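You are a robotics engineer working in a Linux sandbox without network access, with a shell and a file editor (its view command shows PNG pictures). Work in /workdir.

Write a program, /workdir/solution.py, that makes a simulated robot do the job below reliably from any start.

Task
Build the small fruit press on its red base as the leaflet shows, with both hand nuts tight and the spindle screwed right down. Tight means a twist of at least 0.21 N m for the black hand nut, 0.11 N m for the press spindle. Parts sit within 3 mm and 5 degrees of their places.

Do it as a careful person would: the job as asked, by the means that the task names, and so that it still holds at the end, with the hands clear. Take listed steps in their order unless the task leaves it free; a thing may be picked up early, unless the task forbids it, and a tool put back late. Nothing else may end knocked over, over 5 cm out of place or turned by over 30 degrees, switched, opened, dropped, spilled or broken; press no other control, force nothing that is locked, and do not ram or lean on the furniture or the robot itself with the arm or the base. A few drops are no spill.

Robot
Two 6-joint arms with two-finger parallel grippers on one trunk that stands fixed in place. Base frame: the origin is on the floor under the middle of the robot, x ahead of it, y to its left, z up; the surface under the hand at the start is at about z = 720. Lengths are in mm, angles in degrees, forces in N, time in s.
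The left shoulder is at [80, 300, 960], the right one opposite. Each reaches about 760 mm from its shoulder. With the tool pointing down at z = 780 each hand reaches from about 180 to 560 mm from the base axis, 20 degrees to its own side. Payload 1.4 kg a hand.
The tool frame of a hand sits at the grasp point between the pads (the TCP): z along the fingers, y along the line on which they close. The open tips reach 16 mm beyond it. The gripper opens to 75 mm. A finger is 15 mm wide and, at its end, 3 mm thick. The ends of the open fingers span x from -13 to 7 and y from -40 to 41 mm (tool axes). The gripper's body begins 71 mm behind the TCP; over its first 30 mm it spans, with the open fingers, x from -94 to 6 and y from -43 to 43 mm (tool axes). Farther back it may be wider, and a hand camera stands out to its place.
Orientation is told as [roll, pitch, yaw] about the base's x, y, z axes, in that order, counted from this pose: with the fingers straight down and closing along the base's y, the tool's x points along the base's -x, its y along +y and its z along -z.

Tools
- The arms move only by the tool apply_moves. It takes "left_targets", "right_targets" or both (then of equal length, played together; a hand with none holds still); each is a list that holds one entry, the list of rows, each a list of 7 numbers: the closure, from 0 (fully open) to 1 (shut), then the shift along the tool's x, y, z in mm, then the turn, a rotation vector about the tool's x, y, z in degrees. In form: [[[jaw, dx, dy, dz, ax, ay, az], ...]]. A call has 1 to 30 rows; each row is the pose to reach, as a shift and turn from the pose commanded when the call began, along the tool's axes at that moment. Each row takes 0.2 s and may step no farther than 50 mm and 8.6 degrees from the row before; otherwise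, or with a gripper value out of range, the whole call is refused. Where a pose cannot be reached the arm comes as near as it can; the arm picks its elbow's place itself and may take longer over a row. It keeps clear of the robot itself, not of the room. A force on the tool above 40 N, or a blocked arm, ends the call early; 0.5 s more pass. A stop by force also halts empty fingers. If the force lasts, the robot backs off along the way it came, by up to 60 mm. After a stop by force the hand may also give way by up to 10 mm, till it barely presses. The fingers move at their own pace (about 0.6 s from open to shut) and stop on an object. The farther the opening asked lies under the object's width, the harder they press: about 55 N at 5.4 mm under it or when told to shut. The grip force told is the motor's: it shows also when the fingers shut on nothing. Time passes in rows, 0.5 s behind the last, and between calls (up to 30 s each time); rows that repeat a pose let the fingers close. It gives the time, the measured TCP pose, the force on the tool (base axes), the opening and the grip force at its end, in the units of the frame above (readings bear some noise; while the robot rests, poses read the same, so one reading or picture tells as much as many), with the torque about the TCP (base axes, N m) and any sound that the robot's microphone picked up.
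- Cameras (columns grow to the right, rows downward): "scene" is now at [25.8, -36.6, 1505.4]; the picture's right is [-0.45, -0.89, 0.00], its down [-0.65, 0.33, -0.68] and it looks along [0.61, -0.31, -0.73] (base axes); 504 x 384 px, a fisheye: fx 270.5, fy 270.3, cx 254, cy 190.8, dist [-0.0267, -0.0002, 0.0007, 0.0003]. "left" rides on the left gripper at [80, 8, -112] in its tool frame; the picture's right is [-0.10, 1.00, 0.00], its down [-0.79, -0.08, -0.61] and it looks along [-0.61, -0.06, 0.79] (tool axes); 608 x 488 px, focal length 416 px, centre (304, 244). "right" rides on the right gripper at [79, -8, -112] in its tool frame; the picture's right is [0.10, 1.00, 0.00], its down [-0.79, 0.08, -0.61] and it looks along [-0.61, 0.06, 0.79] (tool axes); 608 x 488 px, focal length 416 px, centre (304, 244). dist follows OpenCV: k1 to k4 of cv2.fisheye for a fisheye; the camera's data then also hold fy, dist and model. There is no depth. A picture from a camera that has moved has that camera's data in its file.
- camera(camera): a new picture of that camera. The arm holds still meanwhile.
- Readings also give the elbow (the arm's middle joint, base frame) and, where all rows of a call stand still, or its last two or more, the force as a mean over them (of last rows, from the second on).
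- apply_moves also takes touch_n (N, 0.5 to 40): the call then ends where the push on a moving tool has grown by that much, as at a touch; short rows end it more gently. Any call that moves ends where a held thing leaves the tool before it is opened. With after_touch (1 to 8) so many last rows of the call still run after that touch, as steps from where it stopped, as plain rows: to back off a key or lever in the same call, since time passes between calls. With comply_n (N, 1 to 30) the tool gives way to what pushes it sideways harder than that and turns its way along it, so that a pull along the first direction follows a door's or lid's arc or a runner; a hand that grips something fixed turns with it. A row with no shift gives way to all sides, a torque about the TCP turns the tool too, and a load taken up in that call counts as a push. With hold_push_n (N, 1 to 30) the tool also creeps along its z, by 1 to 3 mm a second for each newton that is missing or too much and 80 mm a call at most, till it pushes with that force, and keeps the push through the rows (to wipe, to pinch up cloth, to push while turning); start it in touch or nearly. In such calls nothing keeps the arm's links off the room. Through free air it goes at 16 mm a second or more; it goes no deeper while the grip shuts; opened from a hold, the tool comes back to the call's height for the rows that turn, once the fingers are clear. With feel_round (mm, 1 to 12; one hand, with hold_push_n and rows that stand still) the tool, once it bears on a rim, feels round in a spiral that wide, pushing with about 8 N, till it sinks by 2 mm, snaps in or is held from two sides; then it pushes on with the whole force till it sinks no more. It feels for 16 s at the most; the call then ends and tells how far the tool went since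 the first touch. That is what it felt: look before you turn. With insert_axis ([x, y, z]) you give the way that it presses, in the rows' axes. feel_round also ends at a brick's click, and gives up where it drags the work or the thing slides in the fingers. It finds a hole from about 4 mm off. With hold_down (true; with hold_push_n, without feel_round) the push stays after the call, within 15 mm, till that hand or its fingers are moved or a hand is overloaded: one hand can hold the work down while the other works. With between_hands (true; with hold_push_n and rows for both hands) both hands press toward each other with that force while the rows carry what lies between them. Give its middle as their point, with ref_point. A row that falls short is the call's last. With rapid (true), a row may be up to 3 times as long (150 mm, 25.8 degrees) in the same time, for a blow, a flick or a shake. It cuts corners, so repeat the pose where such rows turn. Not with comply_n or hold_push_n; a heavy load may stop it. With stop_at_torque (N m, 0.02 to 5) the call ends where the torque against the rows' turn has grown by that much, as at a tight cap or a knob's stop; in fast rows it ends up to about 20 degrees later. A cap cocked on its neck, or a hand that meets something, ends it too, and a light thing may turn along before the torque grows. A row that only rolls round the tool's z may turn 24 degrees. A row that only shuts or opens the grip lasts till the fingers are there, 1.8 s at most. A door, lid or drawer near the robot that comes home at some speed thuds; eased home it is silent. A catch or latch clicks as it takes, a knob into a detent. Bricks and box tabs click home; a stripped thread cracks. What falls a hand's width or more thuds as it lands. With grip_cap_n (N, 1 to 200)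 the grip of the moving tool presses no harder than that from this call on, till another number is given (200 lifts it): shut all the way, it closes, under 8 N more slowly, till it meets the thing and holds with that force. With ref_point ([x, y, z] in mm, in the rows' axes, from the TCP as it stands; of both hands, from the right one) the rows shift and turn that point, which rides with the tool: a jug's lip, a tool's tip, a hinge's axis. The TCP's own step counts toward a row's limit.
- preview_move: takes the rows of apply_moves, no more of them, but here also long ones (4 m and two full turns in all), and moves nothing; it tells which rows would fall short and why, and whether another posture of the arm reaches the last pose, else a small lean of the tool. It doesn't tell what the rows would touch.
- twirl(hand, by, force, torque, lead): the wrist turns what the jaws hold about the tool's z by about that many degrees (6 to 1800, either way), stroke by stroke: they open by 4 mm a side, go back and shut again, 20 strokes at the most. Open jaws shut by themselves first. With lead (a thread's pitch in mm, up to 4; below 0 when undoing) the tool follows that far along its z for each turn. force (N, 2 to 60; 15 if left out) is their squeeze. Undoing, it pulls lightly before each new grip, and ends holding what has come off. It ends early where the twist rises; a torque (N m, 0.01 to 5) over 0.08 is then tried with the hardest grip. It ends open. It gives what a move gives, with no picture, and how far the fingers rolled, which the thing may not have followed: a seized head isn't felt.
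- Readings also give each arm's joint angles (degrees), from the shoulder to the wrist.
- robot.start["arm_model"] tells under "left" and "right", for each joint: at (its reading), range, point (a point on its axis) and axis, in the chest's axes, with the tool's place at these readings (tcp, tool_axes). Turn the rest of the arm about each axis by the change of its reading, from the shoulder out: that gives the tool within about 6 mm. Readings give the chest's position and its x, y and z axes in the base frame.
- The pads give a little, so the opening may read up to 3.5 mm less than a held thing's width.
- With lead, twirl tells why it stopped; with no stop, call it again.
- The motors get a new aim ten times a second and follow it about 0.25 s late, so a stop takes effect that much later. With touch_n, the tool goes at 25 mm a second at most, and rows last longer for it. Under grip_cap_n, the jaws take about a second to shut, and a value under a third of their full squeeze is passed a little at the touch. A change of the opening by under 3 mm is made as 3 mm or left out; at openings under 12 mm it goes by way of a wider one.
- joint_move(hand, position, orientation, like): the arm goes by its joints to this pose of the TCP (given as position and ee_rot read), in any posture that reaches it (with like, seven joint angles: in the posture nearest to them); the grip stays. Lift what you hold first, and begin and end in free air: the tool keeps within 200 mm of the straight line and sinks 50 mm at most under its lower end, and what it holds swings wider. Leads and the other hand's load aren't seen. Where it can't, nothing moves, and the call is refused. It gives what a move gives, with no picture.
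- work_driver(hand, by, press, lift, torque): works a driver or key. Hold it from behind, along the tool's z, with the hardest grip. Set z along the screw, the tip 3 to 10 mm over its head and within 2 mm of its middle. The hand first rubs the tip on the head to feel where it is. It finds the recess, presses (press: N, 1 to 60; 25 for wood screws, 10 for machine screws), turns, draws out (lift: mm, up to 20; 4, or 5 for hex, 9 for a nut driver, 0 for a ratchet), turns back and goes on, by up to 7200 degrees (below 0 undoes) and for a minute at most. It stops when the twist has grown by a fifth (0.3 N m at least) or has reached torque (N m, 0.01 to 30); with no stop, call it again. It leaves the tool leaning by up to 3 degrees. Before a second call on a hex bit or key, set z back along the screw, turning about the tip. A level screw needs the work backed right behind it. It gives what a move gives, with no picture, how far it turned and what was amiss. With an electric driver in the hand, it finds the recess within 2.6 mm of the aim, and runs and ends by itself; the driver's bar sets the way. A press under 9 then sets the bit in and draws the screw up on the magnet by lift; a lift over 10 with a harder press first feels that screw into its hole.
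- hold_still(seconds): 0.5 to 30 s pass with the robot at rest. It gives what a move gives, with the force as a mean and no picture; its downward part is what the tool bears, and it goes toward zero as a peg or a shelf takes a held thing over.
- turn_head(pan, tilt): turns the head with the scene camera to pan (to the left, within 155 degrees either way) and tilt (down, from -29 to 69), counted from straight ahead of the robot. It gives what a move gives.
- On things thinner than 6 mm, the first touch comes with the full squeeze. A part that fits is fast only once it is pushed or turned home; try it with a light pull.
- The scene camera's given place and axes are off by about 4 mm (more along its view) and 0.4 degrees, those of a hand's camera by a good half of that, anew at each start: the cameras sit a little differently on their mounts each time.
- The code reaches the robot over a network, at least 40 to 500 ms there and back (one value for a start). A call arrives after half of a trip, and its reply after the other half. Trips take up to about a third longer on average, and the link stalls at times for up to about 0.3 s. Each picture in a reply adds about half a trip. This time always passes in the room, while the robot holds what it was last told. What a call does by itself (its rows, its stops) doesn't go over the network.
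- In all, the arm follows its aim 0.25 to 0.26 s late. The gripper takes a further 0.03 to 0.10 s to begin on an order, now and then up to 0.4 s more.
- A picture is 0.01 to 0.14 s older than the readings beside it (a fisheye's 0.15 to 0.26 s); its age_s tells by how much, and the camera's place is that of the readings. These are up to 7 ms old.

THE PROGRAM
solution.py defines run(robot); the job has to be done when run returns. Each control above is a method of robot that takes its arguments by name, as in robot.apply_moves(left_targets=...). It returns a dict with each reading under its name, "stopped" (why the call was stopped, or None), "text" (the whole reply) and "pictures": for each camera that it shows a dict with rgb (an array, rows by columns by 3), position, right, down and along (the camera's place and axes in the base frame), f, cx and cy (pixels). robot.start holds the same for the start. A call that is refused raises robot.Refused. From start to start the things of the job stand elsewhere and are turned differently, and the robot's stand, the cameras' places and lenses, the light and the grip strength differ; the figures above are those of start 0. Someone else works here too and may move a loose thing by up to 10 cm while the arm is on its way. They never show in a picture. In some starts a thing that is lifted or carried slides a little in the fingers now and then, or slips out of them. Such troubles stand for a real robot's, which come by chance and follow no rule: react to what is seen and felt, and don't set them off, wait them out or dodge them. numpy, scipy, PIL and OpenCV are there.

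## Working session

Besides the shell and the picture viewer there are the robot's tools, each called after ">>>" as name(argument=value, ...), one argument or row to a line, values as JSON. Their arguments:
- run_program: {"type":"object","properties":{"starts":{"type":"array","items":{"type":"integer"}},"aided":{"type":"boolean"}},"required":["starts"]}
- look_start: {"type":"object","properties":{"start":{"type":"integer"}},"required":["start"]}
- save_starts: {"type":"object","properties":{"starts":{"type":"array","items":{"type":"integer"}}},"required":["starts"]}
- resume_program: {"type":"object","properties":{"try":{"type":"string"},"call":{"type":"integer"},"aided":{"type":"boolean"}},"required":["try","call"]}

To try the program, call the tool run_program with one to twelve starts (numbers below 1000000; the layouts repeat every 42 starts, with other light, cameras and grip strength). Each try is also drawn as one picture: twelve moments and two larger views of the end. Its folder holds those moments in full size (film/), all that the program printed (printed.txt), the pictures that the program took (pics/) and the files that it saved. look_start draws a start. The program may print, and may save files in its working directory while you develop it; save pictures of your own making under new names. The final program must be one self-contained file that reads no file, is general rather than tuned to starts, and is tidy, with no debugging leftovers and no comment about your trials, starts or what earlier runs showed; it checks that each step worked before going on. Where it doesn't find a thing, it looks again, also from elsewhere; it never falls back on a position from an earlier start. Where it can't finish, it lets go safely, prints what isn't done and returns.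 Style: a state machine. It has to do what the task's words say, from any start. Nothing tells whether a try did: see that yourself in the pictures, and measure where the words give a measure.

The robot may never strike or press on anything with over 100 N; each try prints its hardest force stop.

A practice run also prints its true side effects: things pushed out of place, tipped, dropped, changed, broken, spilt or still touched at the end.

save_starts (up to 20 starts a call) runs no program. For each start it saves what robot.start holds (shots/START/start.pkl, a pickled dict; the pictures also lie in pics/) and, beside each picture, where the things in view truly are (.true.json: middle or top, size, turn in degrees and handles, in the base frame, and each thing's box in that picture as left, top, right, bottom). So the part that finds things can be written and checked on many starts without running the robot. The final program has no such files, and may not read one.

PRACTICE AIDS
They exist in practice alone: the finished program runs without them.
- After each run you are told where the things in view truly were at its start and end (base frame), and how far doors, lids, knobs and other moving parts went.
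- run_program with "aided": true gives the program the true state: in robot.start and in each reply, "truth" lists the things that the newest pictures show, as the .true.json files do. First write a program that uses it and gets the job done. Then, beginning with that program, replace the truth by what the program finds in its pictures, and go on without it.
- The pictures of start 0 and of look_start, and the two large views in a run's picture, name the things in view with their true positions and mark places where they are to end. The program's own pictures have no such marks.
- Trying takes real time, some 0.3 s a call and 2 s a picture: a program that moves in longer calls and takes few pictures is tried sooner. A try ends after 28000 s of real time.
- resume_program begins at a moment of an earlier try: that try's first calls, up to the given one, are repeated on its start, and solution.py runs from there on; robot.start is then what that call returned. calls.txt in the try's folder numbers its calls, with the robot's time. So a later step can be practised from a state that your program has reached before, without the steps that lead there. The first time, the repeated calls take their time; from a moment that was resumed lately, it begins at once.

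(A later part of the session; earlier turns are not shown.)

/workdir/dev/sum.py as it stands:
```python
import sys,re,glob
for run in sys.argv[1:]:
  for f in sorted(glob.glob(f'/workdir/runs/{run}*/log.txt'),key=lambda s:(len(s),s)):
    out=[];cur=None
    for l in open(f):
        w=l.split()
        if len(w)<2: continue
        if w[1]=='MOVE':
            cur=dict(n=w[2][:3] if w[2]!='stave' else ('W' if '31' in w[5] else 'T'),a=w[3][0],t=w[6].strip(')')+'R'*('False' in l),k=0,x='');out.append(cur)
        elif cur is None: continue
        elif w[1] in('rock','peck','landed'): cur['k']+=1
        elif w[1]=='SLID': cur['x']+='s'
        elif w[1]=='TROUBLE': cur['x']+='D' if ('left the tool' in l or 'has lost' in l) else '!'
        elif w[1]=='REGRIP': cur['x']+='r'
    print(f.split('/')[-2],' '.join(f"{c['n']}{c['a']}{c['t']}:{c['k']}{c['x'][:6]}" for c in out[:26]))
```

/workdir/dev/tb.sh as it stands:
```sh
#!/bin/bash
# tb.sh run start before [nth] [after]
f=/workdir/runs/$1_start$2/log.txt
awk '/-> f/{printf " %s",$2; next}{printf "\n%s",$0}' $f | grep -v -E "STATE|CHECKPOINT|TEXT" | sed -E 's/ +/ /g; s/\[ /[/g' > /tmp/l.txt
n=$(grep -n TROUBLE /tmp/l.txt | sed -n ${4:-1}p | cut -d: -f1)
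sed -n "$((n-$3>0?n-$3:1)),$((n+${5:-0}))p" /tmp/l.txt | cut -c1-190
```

>>> run_program(
  starts=[28,31,37,38,39,20,21,22],
  aided=true,
)

```text
start 28: the program ran to its end; ended at 1653 s after 757 calls; force stops 0; side effects: none; picture: runs/035_start28/film.png
truly, at the start (base frame, mm): brass thrust cap middle [318.0, 240.0, 733.0], turned -92.0 degrees; oak stave middle [396.0, 111.0, 778.0], turned 3.0 degrees; oak stave middle [439.0, 113.0, 778.0], turned 3.0 degrees; iron hoop middle [428.0, -391.0, 730.0], turned -93.0 degrees; oak stave middle [482.0, 115.0, 778.0], turned 3.0 degrees; oak stave middle [525.0, 117.0, 778.0], turned 3.0 degrees; wooden plunger middle [691.0, -329.0, 789.0], turned -70.0 degrees; oak stave middle [394.0, -230.0, 778.0], turned -3.0 degrees; oak stave middle [437.0, -233.0, 778.0], turned -3.0 degrees; oak stave middle [568.0, 120.0, 778.0], turned 3.0 degrees; oak stave middle [480.0, -235.0, 778.0], turned -3.0 degrees; oak stave middle [523.0, -238.0, 778.0], turned -3.0 degrees; oak stave middle [351.0, -228.0, 778.0], turned -3.0 degrees; red crossbar middle [315.0, 31.0, 729.0], turned -83.0 degrees; black hand nut middle [378.0, 227.0, 736.0], turned -92.0 degrees; black hand nut middle [437.0, 249.0, 736.0], turned -92.0 degrees
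truly, at the end (base frame, mm): oak stave middle [423.0, -21.0, 796.0], turned -36.0 degrees; oak stave middle [527.0, -21.0, 796.0], turned 36.0 degrees; iron hoop middle [474.0, -60.0, 838.0], turned -49.0 degrees; oak stave middle [455.0, 3.0, 796.0], turned 108.0 degrees; oak stave middle [423.0, -96.0, 796.0], turned 36.0 degrees; wooden plunger middle [472.0, -59.0, 815.0], turned -40.0 degrees; oak stave middle [527.0, -96.0, 796.0], turned -36.0 degrees; oak stave middle [411.0, -58.0, 796.0], turned 0.0 degrees; oak stave middle [495.0, 3.0, 796.0], turned 72.0 degrees; oak stave middle [494.0, -119.0, 796.0], turned -72.0 degrees; red crossbar middle [475.0, -59.0, 904.0], turned -90.0 degrees; black hand nut middle [380.0, 226.0, 736.0], turned -92.0 degrees; black hand nut middle [443.0, 245.0, 736.0], turned 100.0 degrees; press spindle middle [510.0, 234.0, 763.0], turned -92.0 degrees; stem thermometer middle [398.0, -614.0, 762.0], turned -90.0 degrees; yellow heater middle [388.0, -532.0, 742.0], turned -90.0 degrees
Not done: nut, nut, spindle
Last troubles: the right arm was stopped: out of reach; the right arm was stopped: out of reach; the right arm was stopped: out of reach
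left 3 troubles 8

start 31: the program ran to its end; ended at 1578 s after 743 calls; force stops 0; side effects: none; picture: runs/035_start31/film.png
truly, at the start (base frame, mm): brass thrust cap middle [318.0, 237.0, 733.0], turned -90.0 degrees; oak stave middle [363.0, 120.0, 778.0], turned 8.0 degrees; oak stave middle [406.0, 126.0, 778.0], turned 8.0 degrees; iron hoop middle [424.0, -372.0, 730.0], turned -87.0 degrees; oak stave middle [448.0, 132.0, 778.0], turned 8.0 degrees; oak stave middle [491.0, 138.0, 778.0], turned 8.0 degrees; wooden plunger middle [599.0, -361.0, 789.0], turned -91.0 degrees; oak stave middle [410.0, -239.0, 778.0], turned -1.0 degrees; oak stave middle [453.0, -240.0, 778.0], turned -1.0 degrees; oak stave middle [534.0, 144.0, 778.0], turned 8.0 degrees; oak stave middle [496.0, -241.0, 778.0], turned -1.0 degrees; oak stave middle [539.0, -242.0, 778.0], turned -1.0 degrees; oak stave middle [367.0, -239.0, 778.0], turned -1.0 degrees; red crossbar middle [327.0, -53.0, 729.0], turned -94.0 degrees; black hand nut middle [378.0, 225.0, 736.0], turned -90.0 degrees; black hand nut middle [436.0, 249.0, 736.0], turned -90.0 degrees
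truly, at the end (base frame, mm): brass thrust cap middle [473.0, -59.0, 883.0], turned -132.0 degrees; oak stave middle [424.0, -20.0, 796.0], turned -36.0 degrees; oak stave middle [527.0, -96.0, 796.0], turned -36.0 degrees; iron hoop middle [476.0, -56.0, 838.0], turned -47.0 degrees; oak stave middle [455.0, 2.0, 796.0], turned 108.0 degrees; oak stave middle [423.0, -96.0, 796.0], turned 36.0 degrees; wooden plunger middle [473.0, -59.0, 815.0], turned -61.0 degrees; oak stave middle [527.0, -21.0, 796.0], turned 36.0 degrees; oak stave middle [411.0, -58.0, 796.0], turned 0.0 degrees; oak stave middle [495.0, 3.0, 796.0], turned 72.0 degrees; oak stave middle [495.0, -119.0, 796.0], turned -72.0 degrees; red crossbar middle [474.0, -59.0, 904.0], turned -90.0 degrees; black hand nut middle [379.0, 225.0, 736.0], turned -90.0 degrees; black hand nut middle [442.0, 248.0, 736.0], turned -103.0 degrees; press spindle middle [508.0, 236.0, 763.0], turned -90.0 degrees; stem thermometer middle [398.0, -614.0, 762.0], turned -90.0 degrees
Not done: nut, nut, spindle
Last troubles: the right arm was stopped: out of reach; the right arm was stopped: out of reach; the right arm was stopped: out of reach
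left 3 troubles 8

start 37: the program ran to its end; ended at 1337 s after 756 calls; force stops 0; side effects: none; picture: runs/035_start37/film.png
truly, at the start (base frame, mm): brass thrust cap middle [471.0, 254.0, 733.0], turned -91.0 degrees; oak stave middle [372.0, 129.0, 778.0], turned 5.0 degrees; oak stave middle [415.0, 133.0, 778.0], turned 5.0 degrees; iron hoop middle [375.0, -378.0, 730.0], turned -76.0 degrees; oak stave middle [458.0, 136.0, 778.0], turned 5.0 degrees; oak stave middle [501.0, 140.0, 778.0], turned 5.0 degrees; wooden plunger middle [558.0, -357.0, 789.0], turned -69.0 degrees; oak stave middle [433.0, -230.0, 778.0], turned -1.0 degrees; oak stave middle [476.0, -231.0, 778.0], turned -1.0 degrees; oak stave middle [544.0, 144.0, 778.0], turned 5.0 degrees; oak stave middle [519.0, -232.0, 778.0], turned -1.0 degrees; oak stave middle [562.0, -233.0, 778.0], turned -1.0 degrees; oak stave middle [390.0, -229.0, 778.0], turned -1.0 degrees; red crossbar middle [322.0, -117.0, 729.0], turned -96.0 degrees; black hand nut middle [531.0, 242.0, 736.0], turned -91.0 degrees; black hand nut middle [589.0, 265.0, 736.0], turned -91.0 degrees
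truly, at the end (base frame, mm): oak stave middle [527.0, -95.0, 796.0], turned -36.0 degrees; iron hoop middle [475.0, -59.0, 838.0], turned -34.0 degrees; oak stave middle [495.0, -119.0, 796.0], turned -72.0 degrees; oak stave middle [411.0, -58.0, 796.0], turned 0.0 degrees; wooden plunger middle [474.0, -59.0, 815.0], turned -27.0 degrees; oak stave middle [526.0, -20.0, 796.0], turned 36.0 degrees; oak stave middle [423.0, -20.0, 796.0], turned -36.0 degrees; oak stave middle [424.0, -96.0, 796.0], turned 36.0 degrees; red crossbar middle [475.0, -59.0, 904.0], turned -90.0 degrees; black hand nut middle [524.0, 240.0, 736.0], turned 85.0 degrees; black hand nut middle [590.0, 265.0, 736.0], turned -90.0 degrees; press spindle middle [661.0, 252.0, 763.0], turned -90.0 degrees; stem thermometer middle [398.0, -614.0, 762.0], turned -90.0 degrees; yellow heater middle [388.0, -532.0, 742.0], turned -90.0 degrees; incubator parts board middle [388.0, -602.0, 743.0], turned -90.0 degrees; blue filler stopper middle [356.0, -682.0, 736.0], turned -90.0 degrees
Not done: nut, nut, spindle
Last troubles: the right arm was stopped: out of reach; the right arm was stopped: out of reach; the right arm was stopped: out of reach
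left 3 troubles 8

start 38: the program ran to its end; ended at 1607 s after 769 calls; force stops 0; side effects: none; picture: runs/035_start38/film.png
truly, at the start (base frame, mm): brass thrust cap middle [383.0, 244.0, 733.0], turned -91.0 degrees; oak stave middle [339.0, 152.0, 778.0], turned -5.0 degrees; oak stave middle [382.0, 148.0, 778.0], turned -5.0 degrees; iron hoop middle [415.0, -379.0, 730.0], turned -77.0 degrees; oak stave middle [425.0, 144.0, 778.0], turned -5.0 degrees; oak stave middle [467.0, 141.0, 778.0], turned -5.0 degrees; wooden plunger middle [657.0, -334.0, 789.0], turned -68.0 degrees; oak stave middle [394.0, -232.0, 778.0], turned 2.0 degrees; oak stave middle [437.0, -231.0, 778.0], turned 2.0 degrees; oak stave middle [510.0, 137.0, 778.0], turned -5.0 degrees; oak stave middle [480.0, -229.0, 778.0], turned 2.0 degrees; oak stave middle [523.0, -228.0, 778.0], turned 2.0 degrees; oak stave middle [351.0, -234.0, 778.0], turned 2.0 degrees; red crossbar middle [300.0, -54.0, 729.0], turned -91.0 degrees; black hand nut middle [443.0, 231.0, 736.0], turned -91.0 degrees; black hand nut middle [501.0, 253.0, 736.0], turned -91.0 degrees
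truly, at the end (base frame, mm): oak stave middle [527.0, -95.0, 796.0], turned -36.0 degrees; oak stave middle [423.0, -20.0, 796.0], turned -36.0 degrees; iron hoop middle [473.0, -59.0, 838.0], turned -34.0 degrees; oak stave middle [423.0, -96.0, 796.0], turned 36.0 degrees; wooden plunger middle [472.0, -58.0, 815.0], turned -36.0 degrees; oak stave middle [411.0, -58.0, 796.0], turned 0.0 degrees; oak stave middle [527.0, -21.0, 796.0], turned 36.0 degrees; oak stave middle [495.0, -119.0, 796.0], turned -72.0 degrees; red crossbar middle [474.0, -59.0, 904.0], turned -90.0 degrees; black hand nut middle [444.0, 230.0, 736.0], turned -91.0 degrees; black hand nut middle [500.0, 251.0, 736.0], turned 101.0 degrees; press spindle middle [573.0, 240.0, 763.0], turned -91.0 degrees; stem thermometer middle [398.0, -614.0, 762.0], turned -90.0 degrees; yellow heater middle [388.0, -532.0, 742.0], turned -90.0 degrees; incubator parts board middle [388.0, -602.0, 743.0], turned -90.0 degrees; blue filler stopper middle [356.0, -682.0, 736.0], turned -90.0 degrees
Not done: nut, nut, spindle
Last troubles: the right arm was stopped: out of reach; the right arm was stopped: out of reach; the right arm was stopped: out of reach
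left 3 troubles 8

start 39: the program ran to its end; ended at 1309 s after 740 calls; force stops 0; side effects: none; picture: runs/035_start39/film.png
truly, at the start (base frame, mm): brass thrust cap middle [317.0, 219.0, 733.0], turned -88.0 degrees; oak stave middle [410.0, 128.0, 778.0], turned 1.0 degrees; oak stave middle [453.0, 128.0, 778.0], turned 1.0 degrees; iron hoop middle [412.0, -366.0, 730.0], turned -86.0 degrees; oak stave middle [496.0, 129.0, 778.0], turned 1.0 degrees; oak stave middle [539.0, 129.0, 778.0], turned 1.0 degrees; wooden plunger middle [637.0, -361.0, 789.0], turned -101.0 degrees; oak stave middle [412.0, -230.0, 778.0], turned 2.0 degrees; oak stave middle [455.0, -228.0, 778.0], turned 2.0 degrees; oak stave middle [582.0, 130.0, 778.0], turned 1.0 degrees; oak stave middle [498.0, -227.0, 778.0], turned 2.0 degrees; oak stave middle [541.0, -226.0, 778.0], turned 2.0 degrees; oak stave middle [369.0, -231.0, 778.0], turned 2.0 degrees; red crossbar middle [314.0, -14.0, 729.0], turned -98.0 degrees; black hand nut middle [377.0, 209.0, 736.0], turned -88.0 degrees; black hand nut middle [435.0, 235.0, 736.0], turned -88.0 degrees
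truly, at the end (base frame, mm): oak stave middle [527.0, -96.0, 796.0], turned -36.0 degrees; oak stave middle [455.0, 2.0, 796.0], turned 108.0 degrees; iron hoop middle [476.0, -57.0, 838.0], turned -55.0 degrees; oak stave middle [423.0, -96.0, 796.0], turned 36.0 degrees; oak stave middle [423.0, -21.0, 796.0], turned -36.0 degrees; wooden plunger middle [472.0, -59.0, 815.0], turned -71.0 degrees; oak stave middle [527.0, -21.0, 796.0], turned 36.0 degrees; oak stave middle [411.0, -58.0, 796.0], turned 0.0 degrees; oak stave middle [495.0, 3.0, 796.0], turned 72.0 degrees; oak stave middle [494.0, -119.0, 796.0], turned -72.0 degrees; red crossbar middle [474.0, -59.0, 904.0], turned -90.0 degrees; black hand nut middle [375.0, 208.0, 736.0], turned -176.0 degrees; black hand nut middle [434.0, 232.0, 736.0], turned -111.0 degrees; press spindle middle [507.0, 225.0, 763.0], turned -88.0 degrees; stem thermometer middle [398.0, -614.0, 762.0], turned -90.0 degrees; yellow heater middle [388.0, -532.0, 742.0], turned -90.0 degrees
Not done: nut, nut, spindle
Last troubles: the right arm was stopped: out of reach; the right arm was stopped: out of reach; the right arm was stopped: out of reach
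left 3 troubles 8

start 20: the program ran to its end; ended at 1598 s after 749 calls; force stops 0; side effects: none; picture: runs/035_start20/film.png
truly, at the start (base frame, mm): brass thrust cap middle [298.0, 236.0, 733.0], turned -90.0 degrees; oak stave middle [379.0, 135.0, 778.0], turned -1.0 degrees; oak stave middle [422.0, 134.0, 778.0], turned -1.0 degrees; iron hoop middle [370.0, -380.0, 730.0], turned -91.0 degrees; oak stave middle [465.0, 134.0, 778.0], turned -1.0 degrees; oak stave middle [508.0, 133.0, 778.0], turned -1.0 degrees; wooden plunger middle [629.0, -363.0, 789.0], turned -105.0 degrees; oak stave middle [447.0, -239.0, 778.0], turned 5.0 degrees; oak stave middle [490.0, -235.0, 778.0], turned 5.0 degrees; oak stave middle [551.0, 132.0, 778.0], turned -1.0 degrees; oak stave middle [533.0, -232.0, 778.0], turned 5.0 degrees; oak stave middle [576.0, -228.0, 778.0], turned 5.0 degrees; oak stave middle [405.0, -242.0, 778.0], turned 5.0 degrees; red crossbar middle [303.0, 17.0, 729.0], turned -94.0 degrees; black hand nut middle [358.0, 224.0, 736.0], turned -90.0 degrees; black hand nut middle [416.0, 248.0, 736.0], turned -90.0 degrees
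truly, at the end (base frame, mm): oak stave middle [527.0, -96.0, 796.0], turned -36.0 degrees; oak stave middle [455.0, 2.0, 796.0], turned 108.0 degrees; iron hoop middle [475.0, -59.0, 838.0], turned -48.0 degrees; oak stave middle [423.0, -96.0, 796.0], turned 36.0 degrees; oak stave middle [423.0, -20.0, 796.0], turned -36.0 degrees; wooden plunger middle [473.0, -60.0, 815.0], turned -62.0 degrees; oak stave middle [527.0, -21.0, 796.0], turned 36.0 degrees; oak stave middle [411.0, -58.0, 796.0], turned 0.0 degrees; oak stave middle [495.0, 3.0, 796.0], turned 72.0 degrees; oak stave middle [495.0, -119.0, 796.0], turned -72.0 degrees; red crossbar middle [474.0, -59.0, 904.0], turned -90.0 degrees; black hand nut middle [360.0, 224.0, 736.0], turned -90.0 degrees; black hand nut middle [418.0, 247.0, 736.0], turned 80.0 degrees; press spindle middle [489.0, 235.0, 763.0], turned -90.0 degrees; stem thermometer middle [398.0, -614.0, 762.0], turned -90.0 degrees; yellow heater middle [388.0, -532.0, 742.0], turned -90.0 degrees
Not done: nut, nut, spindle
Last troubles: the right arm was stopped: out of reach; the right arm was stopped: out of reach; the right arm was stopped: out of reach
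left 3 troubles 8

start 21: the program ran to its end; ended at 1390 s after 734 calls; force stops 0; side effects: none; picture: runs/035_start21/film.png
truly, at the start (base frame, mm): brass thrust cap middle [415.0, 259.0, 733.0], turned -92.0 degrees; oak stave middle [351.0, 128.0, 778.0], turned 7.0 degrees; oak stave middle [393.0, 133.0, 778.0], turned 7.0 degrees; iron hoop middle [437.0, -371.0, 730.0], turned -90.0 degrees; oak stave middle [436.0, 138.0, 778.0], turned 7.0 degrees; oak stave middle [479.0, 143.0, 778.0], turned 7.0 degrees; wooden plunger middle [595.0, -349.0, 789.0], turned -90.0 degrees; oak stave middle [422.0, -231.0, 778.0], turned -3.0 degrees; oak stave middle [465.0, -233.0, 778.0], turned -3.0 degrees; oak stave middle [521.0, 148.0, 778.0], turned 7.0 degrees; oak stave middle [508.0, -236.0, 778.0], turned -3.0 degrees; oak stave middle [551.0, -238.0, 778.0], turned -3.0 degrees; oak stave middle [380.0, -228.0, 778.0], turned -3.0 degrees; red crossbar middle [304.0, -157.0, 729.0], turned -94.0 degrees; black hand nut middle [475.0, 245.0, 736.0], turned -92.0 degrees; black hand nut middle [533.0, 267.0, 736.0], turned -92.0 degrees
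truly, at the end (base frame, mm): oak stave middle [423.0, -21.0, 796.0], turned -36.0 degrees; oak stave middle [527.0, -96.0, 796.0], turned -36.0 degrees; iron hoop middle [475.0, -57.0, 838.0], turned -61.0 degrees; oak stave middle [423.0, -96.0, 796.0], turned 36.0 degrees; wooden plunger middle [473.0, -58.0, 815.0], turned -47.0 degrees; oak stave middle [527.0, -20.0, 796.0], turned 36.0 degrees; oak stave middle [411.0, -58.0, 796.0], turned 0.0 degrees; oak stave middle [494.0, -119.0, 796.0], turned -72.0 degrees; red crossbar middle [474.0, -59.0, 904.0], turned -90.0 degrees; black hand nut middle [412.0, 259.0, 736.0], turned -25.0 degrees; black hand nut middle [470.0, 243.0, 736.0], turned 111.0 degrees; press spindle middle [605.0, 253.0, 763.0], turned -92.0 degrees; stem thermometer middle [398.0, -614.0, 762.0], turned -90.0 degrees; yellow heater middle [388.0, -532.0, 742.0], turned -90.0 degrees; incubator parts board middle [388.0, -602.0, 743.0], turned -90.0 degrees; blue filler stopper middle [356.0, -682.0, 736.0], turned -90.0 degrees
Not done: nut, nut, spindle
Last troubles: the right arm was stopped: out of reach; the right arm was stopped: out of reach; the right arm was stopped: out of reach
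left 3 troubles 8

start 22: the program ran to its end; ended at 1428 s after 757 calls; force stops 0; side effects: none; picture: runs/035_start22/film.png
truly, at the start (base frame, mm): brass thrust cap middle [416.0, 228.0, 733.0], turned -88.0 degrees; oak stave middle [381.0, 131.0, 778.0], turned -2.0 degrees; oak stave middle [424.0, 129.0, 778.0], turned -2.0 degrees; iron hoop middle [393.0, -385.0, 730.0], turned -95.0 degrees; oak stave middle [467.0, 128.0, 778.0], turned -2.0 degrees; oak stave middle [510.0, 126.0, 778.0], turned -2.0 degrees; wooden plunger middle [564.0, -365.0, 789.0], turned -113.0 degrees; oak stave middle [432.0, -236.0, 778.0], turned 0.0 degrees; oak stave middle [475.0, -236.0, 778.0], turned 0.0 degrees; oak stave middle [553.0, 124.0, 778.0], turned -2.0 degrees; oak stave middle [518.0, -236.0, 778.0], turned 0.0 degrees; oak stave middle [561.0, -236.0, 778.0], turned 0.0 degrees; oak stave middle [389.0, -236.0, 778.0], turned 0.0 degrees; red crossbar middle [324.0, -78.0, 729.0], turned -94.0 degrees; black hand nut middle [476.0, 218.0, 736.0], turned -88.0 degrees; black hand nut middle [533.0, 245.0, 736.0], turned -88.0 degrees
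truly, at the end (base frame, mm): oak stave middle [527.0, -96.0, 796.0], turned -36.0 degrees; iron hoop middle [474.0, -58.0, 838.0], turned -51.0 degrees; oak stave middle [423.0, -96.0, 796.0], turned 36.0 degrees; oak stave middle [423.0, -20.0, 796.0], turned -36.0 degrees; wooden plunger middle [473.0, -57.0, 815.0], turned -82.0 degrees; oak stave middle [527.0, -21.0, 796.0], turned 36.0 degrees; oak stave middle [411.0, -58.0, 796.0], turned 0.0 degrees; oak stave middle [495.0, -119.0, 796.0], turned -72.0 degrees; red crossbar middle [474.0, -59.0, 904.0], turned -90.0 degrees; black hand nut middle [475.0, 221.0, 736.0], turned -98.0 degrees; black hand nut middle [424.0, 231.0, 736.0], turned -132.0 degrees; press spindle middle [606.0, 236.0, 763.0], turned -88.0 degrees; stem thermometer middle [398.0, -614.0, 762.0], turned -90.0 degrees; yellow heater middle [388.0, -532.0, 742.0], turned -90.0 degrees; incubator parts board middle [388.0, -602.0, 743.0], turned -90.0 degrees; blue filler stopper middle [356.0, -682.0, 736.0], turned -90.0 degrees
Not done: nut, nut, spindle
Last troubles: the right arm was stopped: out of reach; the right arm was stopped: out of reach; the right arm was stopped: out of reach
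left 3 troubles 8
```

```bash
cd /workdir && python3 dev/sum.py 035 | cut -c1-260 | head -60; dev/tb.sh 035 28 25 1 25 | cut -c1-260
```

```text
035_start20 Wr30:1 Wr35:1 Wr40:1 Wr5:1 Wl25:1 Wr30:1 Wr30:1 Tr10:1 Wl20:1 Tl30:1 hoor15:1 plur30:1 capr30:1 cror25:1 nutl25:0!r nutl25:0!r nutl25:0!r nutl25:0!r nutl25:0s!r nutl25:0!r nutl25:0s!r nutl25:0!
035_start21 Wr30:1 Wr35:1 Tl40:1 Wr5:1 Wl25:1 Wr30:1 Wr30:2 Tr10:1 Tr25:1 Tl30:1 hoor15:1 plur25:1 capl30:2 cror35:2 nutl25:0!r nutl25:0!r nutl25:0!r nutl25:0!r nutl25:0!r nutl25:0!r nutl25:0!r nutl25:0!
035_start22 Wr30:1 Wr35:3 Tr40:1 Wr10:1 Wl25:1 Wr30:1 Wr30:1 Tr10:1 Wl20:1 Tl25:1 hoor15:0D hoor15:1 plur25:1 capl30:1 cror35:1 nutl25:0!r nutl25:0!r nutl25:0!r nutl25:0!r nutl25:0!r nutl25:0!r nutl25:0!
035_start28 Wr35:1 Wr30:1 Wr40:2ss Wr5:1 Wl25:1 Wr30:1 Wr30:1 Tr10:1 Tr25:1 Tl25:1 hoor15:2 plur40:1 capl30:0! capr30:1 cror25:1 nutl25:0!r nutl25:0!rs nutl25:0!r nutl25:0!r nutl25:0!r nutl25:0!r nutl25:0!
035_start31 Wr30:1 Wr35:1 Wr40:1 Wr5:1 Wl30:1 Wr30:1 Wr30:1 Tr10:1s Tr25:1 Tl35:1 hoor15:1 plur25:1 capr35:1 cror35:1 nutl35:0!r nutl35:0!r nutl35:0!r nutl35:0!r nutl35:0!r nutl35:0!r nutl35:0!r nutl35:0!
035_start37 Wr30:1 Wr35:1 Tl40:1s Wr10:1 Wl25:1 Wr35:1 Wr35:0sr Wr35:1 Wl45:1 Wl20:1 Tl25:1 hoor15:1 plur25:1 capl30:1 cror35:1 nutl25:0!r nutl25:0!r nutl25:0!r nutl25:0!r nutl25:0!r nutl25:0!r nutl25:0!r nutl25:0!
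035_start38 Wr30:1 Wr35:1 Tr40:3!r Tr40:1 Wr5:1 Wl25:1 Wr30:1 Wr30:1 Tr10:1 Tr30:1 Tl25:1 hoor15:1 plur35:1 capl30:1 cror35:1 nutl25:0!r nutl25:0!r nutl25:0!r nutl25:0!r nutl25:0!r nutl25:0!r nutl25:0!
035_start39 Wr30:1 Wr35:1 Wr40:1 Wr5:1 Wl30:1 Wr30:1 Wr30:1 Tr10:1 Wl20:1 Tl25:1 hoor15:2 plur30:1 capr30:1 cror25:1 nutl25:0!r nutl25:0!r nutl25:0!r nutl25:0!r nutl25:0!r nutl25:0!r nutl25:0!r nutl25:0!
1049 grasp err [-0.57 -0.28 -0.6 0.09 0.14 -0.01]
1050 opening 26.9
1053 route 2 3.38 [15.32 25.8 ]
1057 HELD [1.19 0.4 -0.26] 0 est 0.6 op 26.9
1061 load plunger [-0. -0.04 0.28 -0. 0.13 0.01] [74] [0.83] op 26.9 f060
1061 base right [-0.04 0.4 0.19 -0.05 -0.02 -0.01] [34] [0.83]
1061 hover [-3.3 -1.72 126.02 -0.28 0.61 -0.13]
1068 HELD [-0.43 0.83 -0.8 ] 0 est 0.49 op 26.9
1073 load plunger [0.27 -0.07 -0.09 0.01 -0.02 -0. ] [76] [0.85] op 26.9 f061
1073 base right [0.59 -0.33 0. 0.05 0.09 0.06] [35] [0.71]
1073 hover [-1.87 0.38 34.92 0.08 0.4 -0.01]
1077 peck [0. 0.] [-3.93 0.6 14.88 -0.03 0.77 0.43] [1.6 1.8 -1. ]
1078 creep [-4.26 0.97 6.52] [-3.3 -2.1 -1.6]
1080 creep [-3.95 0.95 0.02] [0.1 0.5 0.2]
1081 creep [-3.96 0.84 -1.98] [0.1 -0.2 5.6]
1082 creep [-3.27 0.71 -1.6 ] [0.4 -1.9 3.9]
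1084 creep [-1.86 0.92 -1.76] [-3. -2.2 3.9]
1088 base right [-0.88 -0.31 0.01 -0.18 -0.15 -0.02] [47] [0.76]
1088 fit plunger [-1.33 -0.06 0.65 -0.07 -0.4 0. ] [55] [0.8] f062
1088 CHECK plunger [-1.33 -0.06 0.65 -0.07 -0.4 0. ] [55] [0.8]
1090 MOVE cap left 12.13 (30, 30) [320.11 240.29 720.73] 0.0 [475.23 -60.24 875.3 ] final
1090 route 3 5.65 [20.47 45. ]
1096 route 30 4.43 [45. 11.72]
1102 fit cap [-0.03 -0.26 3.07 -0.14 0.11 -0. ] [56] [0.93] f063
1103 STOP None ["left hand out of reach, approached as far as the arm can: row 3 (row 3: the arm would meet the robot's body; short by 13.0 mm and 0.0 degrees)"]
1103 TROUBLE the left arm was stopped: out of reach
1108 route 42 0.05 [25. 45.]
1114 route 1 15.81 [45. 45.]
1117 base right [0.07 0.01 -0.31 -0.01 -0.07 0.07] [176] [0.85]
1118 route 1 20.31 [45. 39.06]
1121 base right [-0.05 0.01 -0.21 -0.05 0.01 0.06] [222] [0.93]
1122 route 1 20.88 [39.63 45. ]
1125 base right [-0.9 0.24 -0.52 0.06 0.17 0.03] [114] [0.94]
1126 route 1 26.25 [45. 45.]
1129 base right [-0.31 0.07 0.05 -0.03 -0.07 0.02] [17] [0.94]
1129 route 2 2.03 [45. 45.]
1132 route 2 10.18 [45. 45.]
1135 base left [-0.14 0.44 0.09 -0.01 0.01 0.08] [178] [0.97]
1137 route 1 21.57 [45. 43.81]
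1139 base left [0.07 0.05 -0.74 0.03 -0.03 -0.18] [147] [0.9]
1140 route 1 24.55 [43.3 45. ]
1142 base left [1.19 0.55 -0.72 0.06 -0.23 0.02] [77] [0.94]
1143 route 1 26.25 [45. 45.]
1145 base left [0.51 -0.11 -0.97 -0.01 0.1 -0.05] [93] [0.95]
1146 route 1 19.66 [45. 38.41]
1149 base left [-0.11 -0.11 0.03 0.03 0.06 -0.05] [66] [0.97]
1151 find crossbar
1152 exam [315.23 27.26 720. ] -84.0 551 551 0.98 0.94
1152 exam [310.23 67.26 720. ] -84.0 335 546 0.6 0.78
1152 exam [302.73 132.26 720. ] -84.0 297 442 0.65 0.69
1153 exam [327.73 -75.24 720. ] -82.0 290 541 0.52 0.58
```

```bash
cd /workdir && for s in 20 21 22 28 31 37 38 39; do echo "== $s"; grep -E "STOP|TROUBLE" runs/035_start$s/log.txt | cut -c1-230 | sort -k2 | uniq -f1 | head -4; done; grep -n -A22 -m1 "MOVE nut" runs/035_start20/log.txt | cut -c1-250
```

```text
== 20
1600 STOP None ['right hand out of reach, approached as far as the arm can: row 16 (row 16: the arm would meet the other arm; short by 22.0 mm and 3.0 degrees)']
1757 STOP None ['right hand out of reach, approached as far as the arm can: row 16 (row 16: the arm would meet the other arm; short by 25.0 mm and 4.0 degrees)']
1189 STOP None ['right hand out of reach, approached as far as the arm can: row 16 (row 16: the arm would meet the other arm; short by 28.0 mm and 4.0 degrees)']
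1359 STOP None ['right hand out of reach, approached as far as the arm can: row 16 (row 16: the arm would meet the other arm; short by 30.0 mm and 4.0 degrees)']
== 21
1149 STOP None ['right hand out of reach, approached as far as the arm can: row 16 (row 16: the arm would meet the other arm; short by 17.0 mm and 3.0 degrees)']
1479 STOP None ['right hand out of reach, approached as far as the arm can: row 16 (row 16: the arm would meet the other arm; short by 18.0 mm and 3.0 degrees)']
1217 STOP None ['right hand out of reach, approached as far as the arm can: row 16 (row 16: the arm would meet the other arm; short by 23.0 mm and 4.0 degrees)']
1413 STOP None ['right hand out of reach, approached as far as the arm can: row 16 (row 16: the arm would meet the other arm; short by 24.0 mm and 4.0 degrees)']
== 22
1610 STOP None ['right hand out of reach, approached as far as the arm can: row 16 (row 16: the arm would meet the other arm; short by 11.0 mm and 2.0 degrees)']
1252 STOP None ['right hand out of reach, approached as far as the arm can: row 16 (row 16: the arm would meet the other arm; short by 4.0 mm and 1.0 degrees)']
1389 STOP None ['right hand out of reach, approached as far as the arm can: row 16 (row 16: the arm would meet the other arm; short by 6.0 mm and 1.0 degrees)']
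1536 STOP None ['right hand out of reach, approached as far as the arm can: row 16 (row 16: the arm would meet the other arm; short by 9.0 mm and 1.0 degrees)']
== 28
1103 STOP None ["left hand out of reach, approached as far as the arm can: row 3 (row 3: the arm would meet the robot's body; short by 13.0 mm and 0.0 degrees)"]
1309 STOP None ['right hand out of reach, approached as far as the arm can: row 16 (row 16: the arm would meet the other arm; short by 17.0 mm and 3.0 degrees)']
1396 STOP None ['right hand out of reach, approached as far as the arm can: row 16 (row 16: the arm would meet the other arm; short by 20.0 mm and 3.0 degrees)']
1576 STOP None ['right hand out of reach, approached as far as the arm can: row 16 (row 16: the arm would meet the other arm; short by 22.0 mm and 3.0 degrees)']
== 31
1174 STOP None ['right hand out of reach, approached as far as the arm can: row 16 (row 16: the arm would meet the other arm; short by 24.0 mm and 3.0 degrees)']
1251 STOP None ['right hand out of reach, approached as far as the arm can: row 16 (row 16: the arm would meet the other arm; short by 29.0 mm and 4.0 degrees)']
1336 STOP None ['right hand out of reach, approached as far as the arm can: row 16 (row 16: the arm would meet the other arm; short by 30.0 mm and 4.0 degrees)']
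1506 STOP None ['right hand out of reach, approached as far as the arm can: row 16 (row 16: the arm would meet the other arm; short by 31.0 mm and 5.0 degrees)']
== 37
1080 STOP None ['right hand out of reach, approached as far as the arm can: row 16 (row 16: the arm would meet the other arm; short by 19.0 mm and 3.0 degrees)']
1136 STOP None ['right hand out of reach, approached as far as the arm can: row 16 (row 16: the arm would meet the other arm; short by 25.0 mm and 4.0 degrees)']
1198 STOP None ['right hand out of reach, approached as far as the arm can: row 16 (row 16: the arm would meet the other arm; short by 26.0 mm and 4.0 degrees)']
1536 STOP None ['right hand out of reach, approached as far as the arm can: row 16 (row 16: the arm would meet the other arm; short by 31.0 mm and 5.0 degrees)']
== 38
1755 STOP None ['right hand out of reach, approached as far as the arm can: row 17 (row 17: the arm would meet the other arm; short by 12.0 mm and 2.0 degrees)']
1349 STOP None ['right hand out of reach, approached as far as the arm can: row 17 (row 17: the arm would meet the other arm; short by 14.0 mm and 2.0 degrees)']
1674 STOP None ['right hand out of reach, approached as far as the arm can: row 17 (row 17: the arm would meet the other arm; short by 17.0 mm and 3.0 degrees)']
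1267 STOP None ['right hand out of reach, approached as far as the arm can: row 17 (row 17: the arm would meet the other arm; short by 18.0 mm and 3.0 degrees)']
== 39
1042 STOP None ['right hand out of reach, approached as far as the arm can: row 16 (row 16: the arm would meet the other arm; short by 11.0 mm and 2.0 degrees)']
1172 STOP None ['right hand out of reach, approached as far as the arm can: row 16 (row 16: the arm would meet the other arm; short by 15.0 mm and 2.0 degrees)']
1239 STOP None ['right hand out of reach, approached as far as the arm can: row 16 (row 16: the arm would meet the other arm; short by 17.0 mm and 2.0 degrees)']
1299 STOP None ['right hand out of reach, approached as far as the arm can: row 16 (row 16: the arm would meet the other arm; short by 18.0 mm and 3.0 degrees)']
722:1146 MOVE nut left 14.98 (32, 25) [417.96 252.1  726.25] 0.0 [477.19  50.89 913.  ] final
723-1146 STATE fetch t 976.6 call 469
724-1146   route 1 20.69 [39.44 45.  ]
725-1154   route 27 9.58 [45. 45.]
726-1158   fit nut [ 1.75  0.83 -1.71  0.02 -0.04 -0.  ] [67] [0.85]
727-      -> f072
728-1163   fit nut [ 0.04 -0.81  0.31  0.03 -0.05  0.  ] [64] [0.78]
729-      -> f073
730-1164   grasp err [-0.97  0.36 -0.31 -0.1  -0.13 -0.  ]
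731-1165   opening 30.6
732-1168 STATE bring t 1004.9 call 480
733-1168   route 2 7.94 [31.78 25.76]
734-1172   HELD [-3.45 -0.02  0.17] 0 est 0.77 op 30.6
735-1175   load nut [ 2.3   0.02  0.31 -0.02  0.43  0.  ] [48] [0.74] op 30.6
736-      -> f074
737-1175   base left [ 1.11  2.12  0.45  0.38 -0.16 -0.01] [14 93] [0.61 0.89]
738-1175   hover [ 1.1  -1.42 41.48 -0.57  0.26 -0.19]
739-1180   HELD [-1.49 -0.25  0.64] 0 est 0.19 op 30.6
740-1183   load nut [ 2.31  0.05  0.19 -0.02  0.69  0.01] [52] [0.8] op 30.6
741-      -> f075
742-1184   base left [ 0.86  0.28  0.53  0.11 -0.04 -0.07] [37 85] [0.71 0.89]
743-1184   hover [ 0.68  0.   21.28  0.09  0.26 -0.21]
744-1184   route 1 2.0 [ 45.   -19.52]
```

```bash
cd /workdir && grep -l "robot's body" runs/*/log.txt; grep -h "robot's body" runs/*/log.txt | grep STOP | cut -c1-200; cat dev/ck.py; sed -n 1,169p src/e_chain.py; grep -n -B3 -A3 "robot's body" runs/035_start28/log.txt | cut -c1-200; ls runs/035_start28 | grep -v jpg | tr '\n' ' '
```

```text
runs/010_start0/log.txt
runs/033_start19/log.txt
runs/033_start20/log.txt
runs/035_start28/log.txt
212 STOP None ["right hand out of reach, approached as far as the arm can: row 4 (row 4: the arm would meet the robot's body; short by 6.0 mm and 1.0 degrees)", "right joints allow a turn about the to
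3860 STOP None ["left hand out of reach, approached as far as the arm can: row 19 (row 19: the arm would meet the robot's body; short by 9.0 mm and 0.0 degrees)"]
3962 STOP None ["left hand out of reach, approached as far as the arm can: row 20 (row 20: the arm would meet the robot's body; short by 29.0 mm and 3.0 degrees)"]
4081 STOP None ["left hand out of reach, approached as far as the arm can: row 19 (row 19: the arm would meet the robot's body; short by 32.0 mm and 2.0 degrees)"]
4139 STOP None ["left hand out of reach, approached as far as the arm can: row 2 (row 2: the arm would meet the robot's body; short by 15.0 mm and 0.0 degrees)"]
5232 STOP None ["left hand out of reach, approached as far as the arm can: row 2 (row 2: the arm would meet the robot's body; short by 16.0 mm and 1.0 degrees)"]
6481 STOP None ["left hand out of reach, approached as far as the arm can: row 2 (row 2: the arm would meet the robot's body; short by 13.0 mm and 0.0 degrees)"]
7044 STOP None ["left hand out of reach, approached as far as the arm can: row 2 (row 2: the arm would meet the robot's body; short by 16.0 mm and 0.0 degrees)"]
1103 STOP None ["left hand out of reach, approached as far as the arm can: row 3 (row 3: the arm would meet the robot's body; short by 13.0 mm and 0.0 degrees)"]
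from off import *
import __main__
def load(path):
    G=globals()
    class R: Refused=KeyError
    class U(pickle.Unpickler):
        def persistent_load(s,k): return R() if k=='robot' else G[k[2:]] if k[0]=='c' else KINDS[k[2:]].shape
    with open(path,'rb') as f: pickle.load(f); return U(f).load()
Arm.snags=[]
Chain.straight=13.8
_load=load
def load(path):
    job=_load(path)
    if not hasattr(job.room,'flat_places'): job.room.flat_places=[t.frame for t in job.room.things if t.name in ("hoop","plunger","crossbar","cap","nut") and not t.built]
    return job
# ---------------------------------------------------------------- arm kinematics and calibration

LEVER = np.array([1, 1, 1, 200, 200, 200.0])


class Chain:
    """An arm's kinematics as its motors tell them. Works on stacks of joint vectors."""

    def __init__(self, start, side):
        model = start["arm_model"][side]
        chest = pose(start["chest position"], Rotation.from_matrix(np.transpose(start["chest axes"])).as_matrix())
        real = np.linalg.norm(model["axis"], axis=1) > 0.5
        self.rest = np.array(model["at"])[real]
        self.low, self.high = (np.array(model["range"])[real] + (1, -1)).T
        self.points = carry(chest, np.array(model["point"])[real])
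        self.axes = unit(np.array(model["axis"])[real] @ chest[:3, :3].T)
        self.tool = chest @ pose(model["tcp"], Rotation.from_matrix(np.transpose(model["tool_axes"])).as_matrix())
        upper, lower = unit(np.diff(self.points[1:4], axis=0))
        self.straight = self.rest[2] - np.degrees(np.arccos(upper @ lower))

    def links(self, joints):
        """The tool's frames, and the joints' axes and points."""
        angles = np.radians(np.atleast_2d(joints) - self.rest)[..., None, None]
        frame = np.tile(np.eye(4), (len(angles), 1, 1))
        axes, points = [], []
        for i, (axis, point) in enumerate(zip(self.axes, self.points)):
            axes.append(frame[:, :3, :3] @ axis)
            points.append(frame[:, :3, :3] @ point + frame[:, :3, 3])
            spin = np.zeros((4, 4))
            spin[:3, :3] = np.cross(np.eye(3), axis)
            spin[:3, 3] = np.cross(point, axis)
            frame = frame @ (np.eye(4) + np.sin(angles[:, i]) * spin + (1 - np.cos(angles[:, i])) * (spin @ spin))
        return frame @ self.tool, np.stack(axes, 1), np.stack(points, 1)

    def forward(self, joints):
        frames = self.links(joints)[0]
        return frames if np.ndim(joints) > 1 else frames[0]

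    def solve(self, frames, seed):
        """The joints nearest to the seed for each frame, and by how much they miss it."""
        goals = np.reshape(frames, (-1, 4, 4))
        joints = np.array(np.broadcast_to(seed, (len(goals), 6)), float)
        miss = np.full(len(goals), np.inf)
        for _ in range(30):
            busy = np.flatnonzero(miss > 0.01)
            if not len(busy):
                break
            tool, axes, points = self.links(joints[busy])
            turn = Rotation.from_matrix(goals[busy, :3, :3] @ tool[:, :3, :3].transpose(0, 2, 1)).as_rotvec()
            error = np.hstack([goals[busy, :3, 3] - tool[:, :3, 3], turn]) * LEVER
            miss[busy] = np.linalg.norm(error, axis=1)
            rates = np.concatenate([np.cross(axes, tool[:, None, :3, 3] - points), axes], 2) * LEVER
            step = np.linalg.solve(rates @ rates.transpose(0, 2, 1) + 25 * np.eye(6), rates @ error[..., None])
            step = np.degrees(step[..., 0])
            step /= np.maximum(np.abs(step).max(1, keepdims=True) / 25, 1)
            joints[busy] = np.clip(joints[busy] + step, self.low, self.high)
        return (joints, miss) if np.ndim(frames) > 2 else (joints[0], miss[0])

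    def slack(self, joints):
        """How many degrees the tightest joint has left; at the elbow, 1.5 mm left to stretch count as one."""
        stretch = 0.013 * np.maximum(joints[..., 2] - self.straight, 0) ** 2
        return np.minimum(np.minimum(joints - self.low, self.high - joints).min(-1), stretch) - 3

    def weight(self, joints):
        """The rough torque of the arm's own weight on each joint."""
        tool, axes, points = self.links(joints)
        hand = tool[:, :3, 3] + tool[:, :3, :3] @ (-40, 0, -100)
        masses = [(1.4, (points[:, 1] + points[:, 2]) / 2), (1.0, (points[:, 2] + points[:, 3]) / 2),
                  (0.45, points[:, 4]), (0.4, points[:, 5]), (0.75, hand)]
        torque = np.zeros((len(tool), 6))
        for link, (mass, place) in enumerate(masses, 2):
            levers = np.cross(place[:, None] - points[:, :link], -Z)
            torque[:, :link] += 0.00981 * mass * (axes[:, :link] * levers).sum(2)
        return torque


class Calibration:
    """Where the hand and its camera truly are, learnt from pictures of the press's base.

    Parameters: joint offsets, joint scale errors, sag under weight, the arm's footing, the hand's seat.
    """

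    SIGMA = np.r_[1.5, 1.5, 1.5, 3, 3, 3, [0.3] * 6, 0.01, 0.08, 0.2, 0.3, 0.2, 0.01, 8, 8, 5, 0.8, 0.8, 0.5,
                  1, 1, 1, 0.2, 0.2, 0.2]
    SCATTER = np.array([0.4, 0.4, 0.4, 0.07, 0.07, 0.07])

    def __init__(self, chain, mount):
        self.chain, self.mount = chain, mount
        self.x = np.zeros(len(self.SIGMA))
        self.covariance = np.diag(self.SIGMA ** 2)
        self.sightings = []

    def bends(self, joints, x):
        sag = self.chain.weight(joints) - (0, 8.5, 5.6, 0.5, 0, 0)
        return x[:6] + x[6:12] * np.radians(joints - self.chain.rest) + x[12:18] * sag

    def footing(self, x):
        return pose(self.chain.points[0]) @ twist(x[18:24]) @ pose(-self.chain.points[0])

    def true(self, joints, x=None):
        """The tool's true frames for joints as they are read."""
        x = self.x if x is None else x
        frames = self.footing(x) @ self.chain.forward(joints + self.bends(np.atleast_2d(joints), x)) @ twist(x[24:])
        return frames if np.ndim(joints) > 1 else frames[0]

    def joints(self, frames, seed):
        """The joints to be read when the tool truly is at these frames, and the misses."""
        goals = inv(self.footing(self.x)) @ np.reshape(frames, (-1, 4, 4)) @ inv(twist(self.x[24:]))
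        bent, miss = self.chain.solve(goals, seed)
        joints = bent - self.bends(bent - self.bends(bent, self.x), self.x)
        return (joints, miss) if np.ndim(frames) > 2 else (joints[0], miss[0])

    def misses(self, joints, cameras, x):
        off = np.linalg.inv(cameras) @ self.true(joints, x) @ self.mount
        return np.hstack([off[:, :3, 3], Rotation.from_matrix(off[:, :3, :3]).as_rotvec(degrees=True)])

    def doubt(self, joints):
        """For each joint vector, the standard deviations of the camera's pose, as a twist in its own frame."""
        joints = np.atleast_2d(joints)
        cameras = self.true(joints) @ self.mount
        slopes = np.stack([self.misses(joints, cameras, x) for x in self.x + 0.01 * np.eye(len(self.x))], 2) / 0.01
        return np.sqrt((slopes @ self.covariance * slopes).sum(2) + self.SCATTER ** 2)

    def learn(self, joints, camera, covariance):
        """Adds a measured camera pose and fits the parameters anew."""
        weight = np.linalg.cholesky(np.linalg.inv(covariance + np.diag(self.SCATTER ** 2))).T
        self.sightings.append((joints, camera, weight))
        joints, cameras, weights = (np.array(column) for column in zip(*self.sightings))

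        def weighed(x):
            return (weights @ self.misses(joints, cameras, x)[..., None])[..., 0]

        for turn in range(3):
            here = weighed(self.x)
            trust = np.repeat(1 / np.sqrt(1 + (turn > 0) * (here ** 2).sum(1) / 16), 6)
            slopes = np.array([weighed(x) - here for x in self.x + 0.01 * np.eye(len(self.x))]) / 0.01
            slopes = slopes.reshape(len(self.x), -1) * trust
            self.covariance = np.linalg.inv(slopes @ slopes.T + np.diag(self.SIGMA ** -2))
            self.x = self.x - self.covariance @ (slopes @ (trust * here.ravel()) + self.x / self.SIGMA ** 2)


class Friction:
    """How far each joint's command must lead the joint: a droop, and a drag in the way it moves."""

    def __init__(self):
        self.state = np.c_[np.zeros(6), (0.28, 0.3, 0.15, 0.2, 0.3, 0.2)]
        self.covariance = np.tile(np.diag([0.3, 0.1]) ** 2, (6, 1, 1))

    def bounded(self, lead):
        droop, drag = self.state.T
        return np.clip(lead, droop - drag, droop + drag)

    def lead(self, lead, step):
        """The lead that a step of the joints calls for, given the lead before it."""
        droop, drag = self.state.T
        return lead + (droop + drag * np.sign(step) - lead) * np.minimum(np.abs(step) / 0.12, 1)

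    def learn(self, lead, step):
        """Takes in the lead seen after a move through free air that ended with this step."""
        self.covariance += np.diag([0.07, 0.015]) ** 2
        for joint in np.flatnonzero(np.abs(step) > 0.15):
            slope = np.array([1, np.sign(step[joint])])
            spread = self.covariance[joint] @ slope
            gain = spread / (slope @ spread + 0.13 ** 2)
            self.state[joint] += gain * np.clip(lead[joint] - slope @ self.state[joint], -1.2, 1.2)
            self.covariance[joint] -= np.outer(gain, spread)
        self.state[:, 1] = np.clip(self.state[:, 1], 0.05, 0.8)


664-1096   route 30 4.43 [45.   11.72]
665-1102   fit cap [-0.03 -0.26  3.07 -0.14  0.11 -0.  ] [56] [0.93]
666-      -> f063
667:1103   TEXT 433 left hand out of reach, approached as far as the arm can: row 3 (row 3: the arm would meet the robot's body; short by 13.0 mm and 0.0 degrees)
668:1103 STOP None ["left hand out of reach, approached as far as the arm can: row 3 (row 3: the arm would meet the robot's body; short by 13.0 mm and 0.0 degrees)"]
669-1103 TROUBLE the left arm was stopped: out of reach
670-1103 STATE recover t 932.3 call 433
671-1108   route 42 0.05 [25. 45.]
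cal.pkl calls.txt film film.png log.txt looks.pkl pics printed.txt s10.pkl s11.pkl s12.pkl s13.pkl s14.pkl s15.pkl s16.pkl s3.pkl s4.pkl s5.pkl s6.pkl s7.pkl s8.pkl s9.pkl shots0.pkl shots1.pkl solution.py 
```

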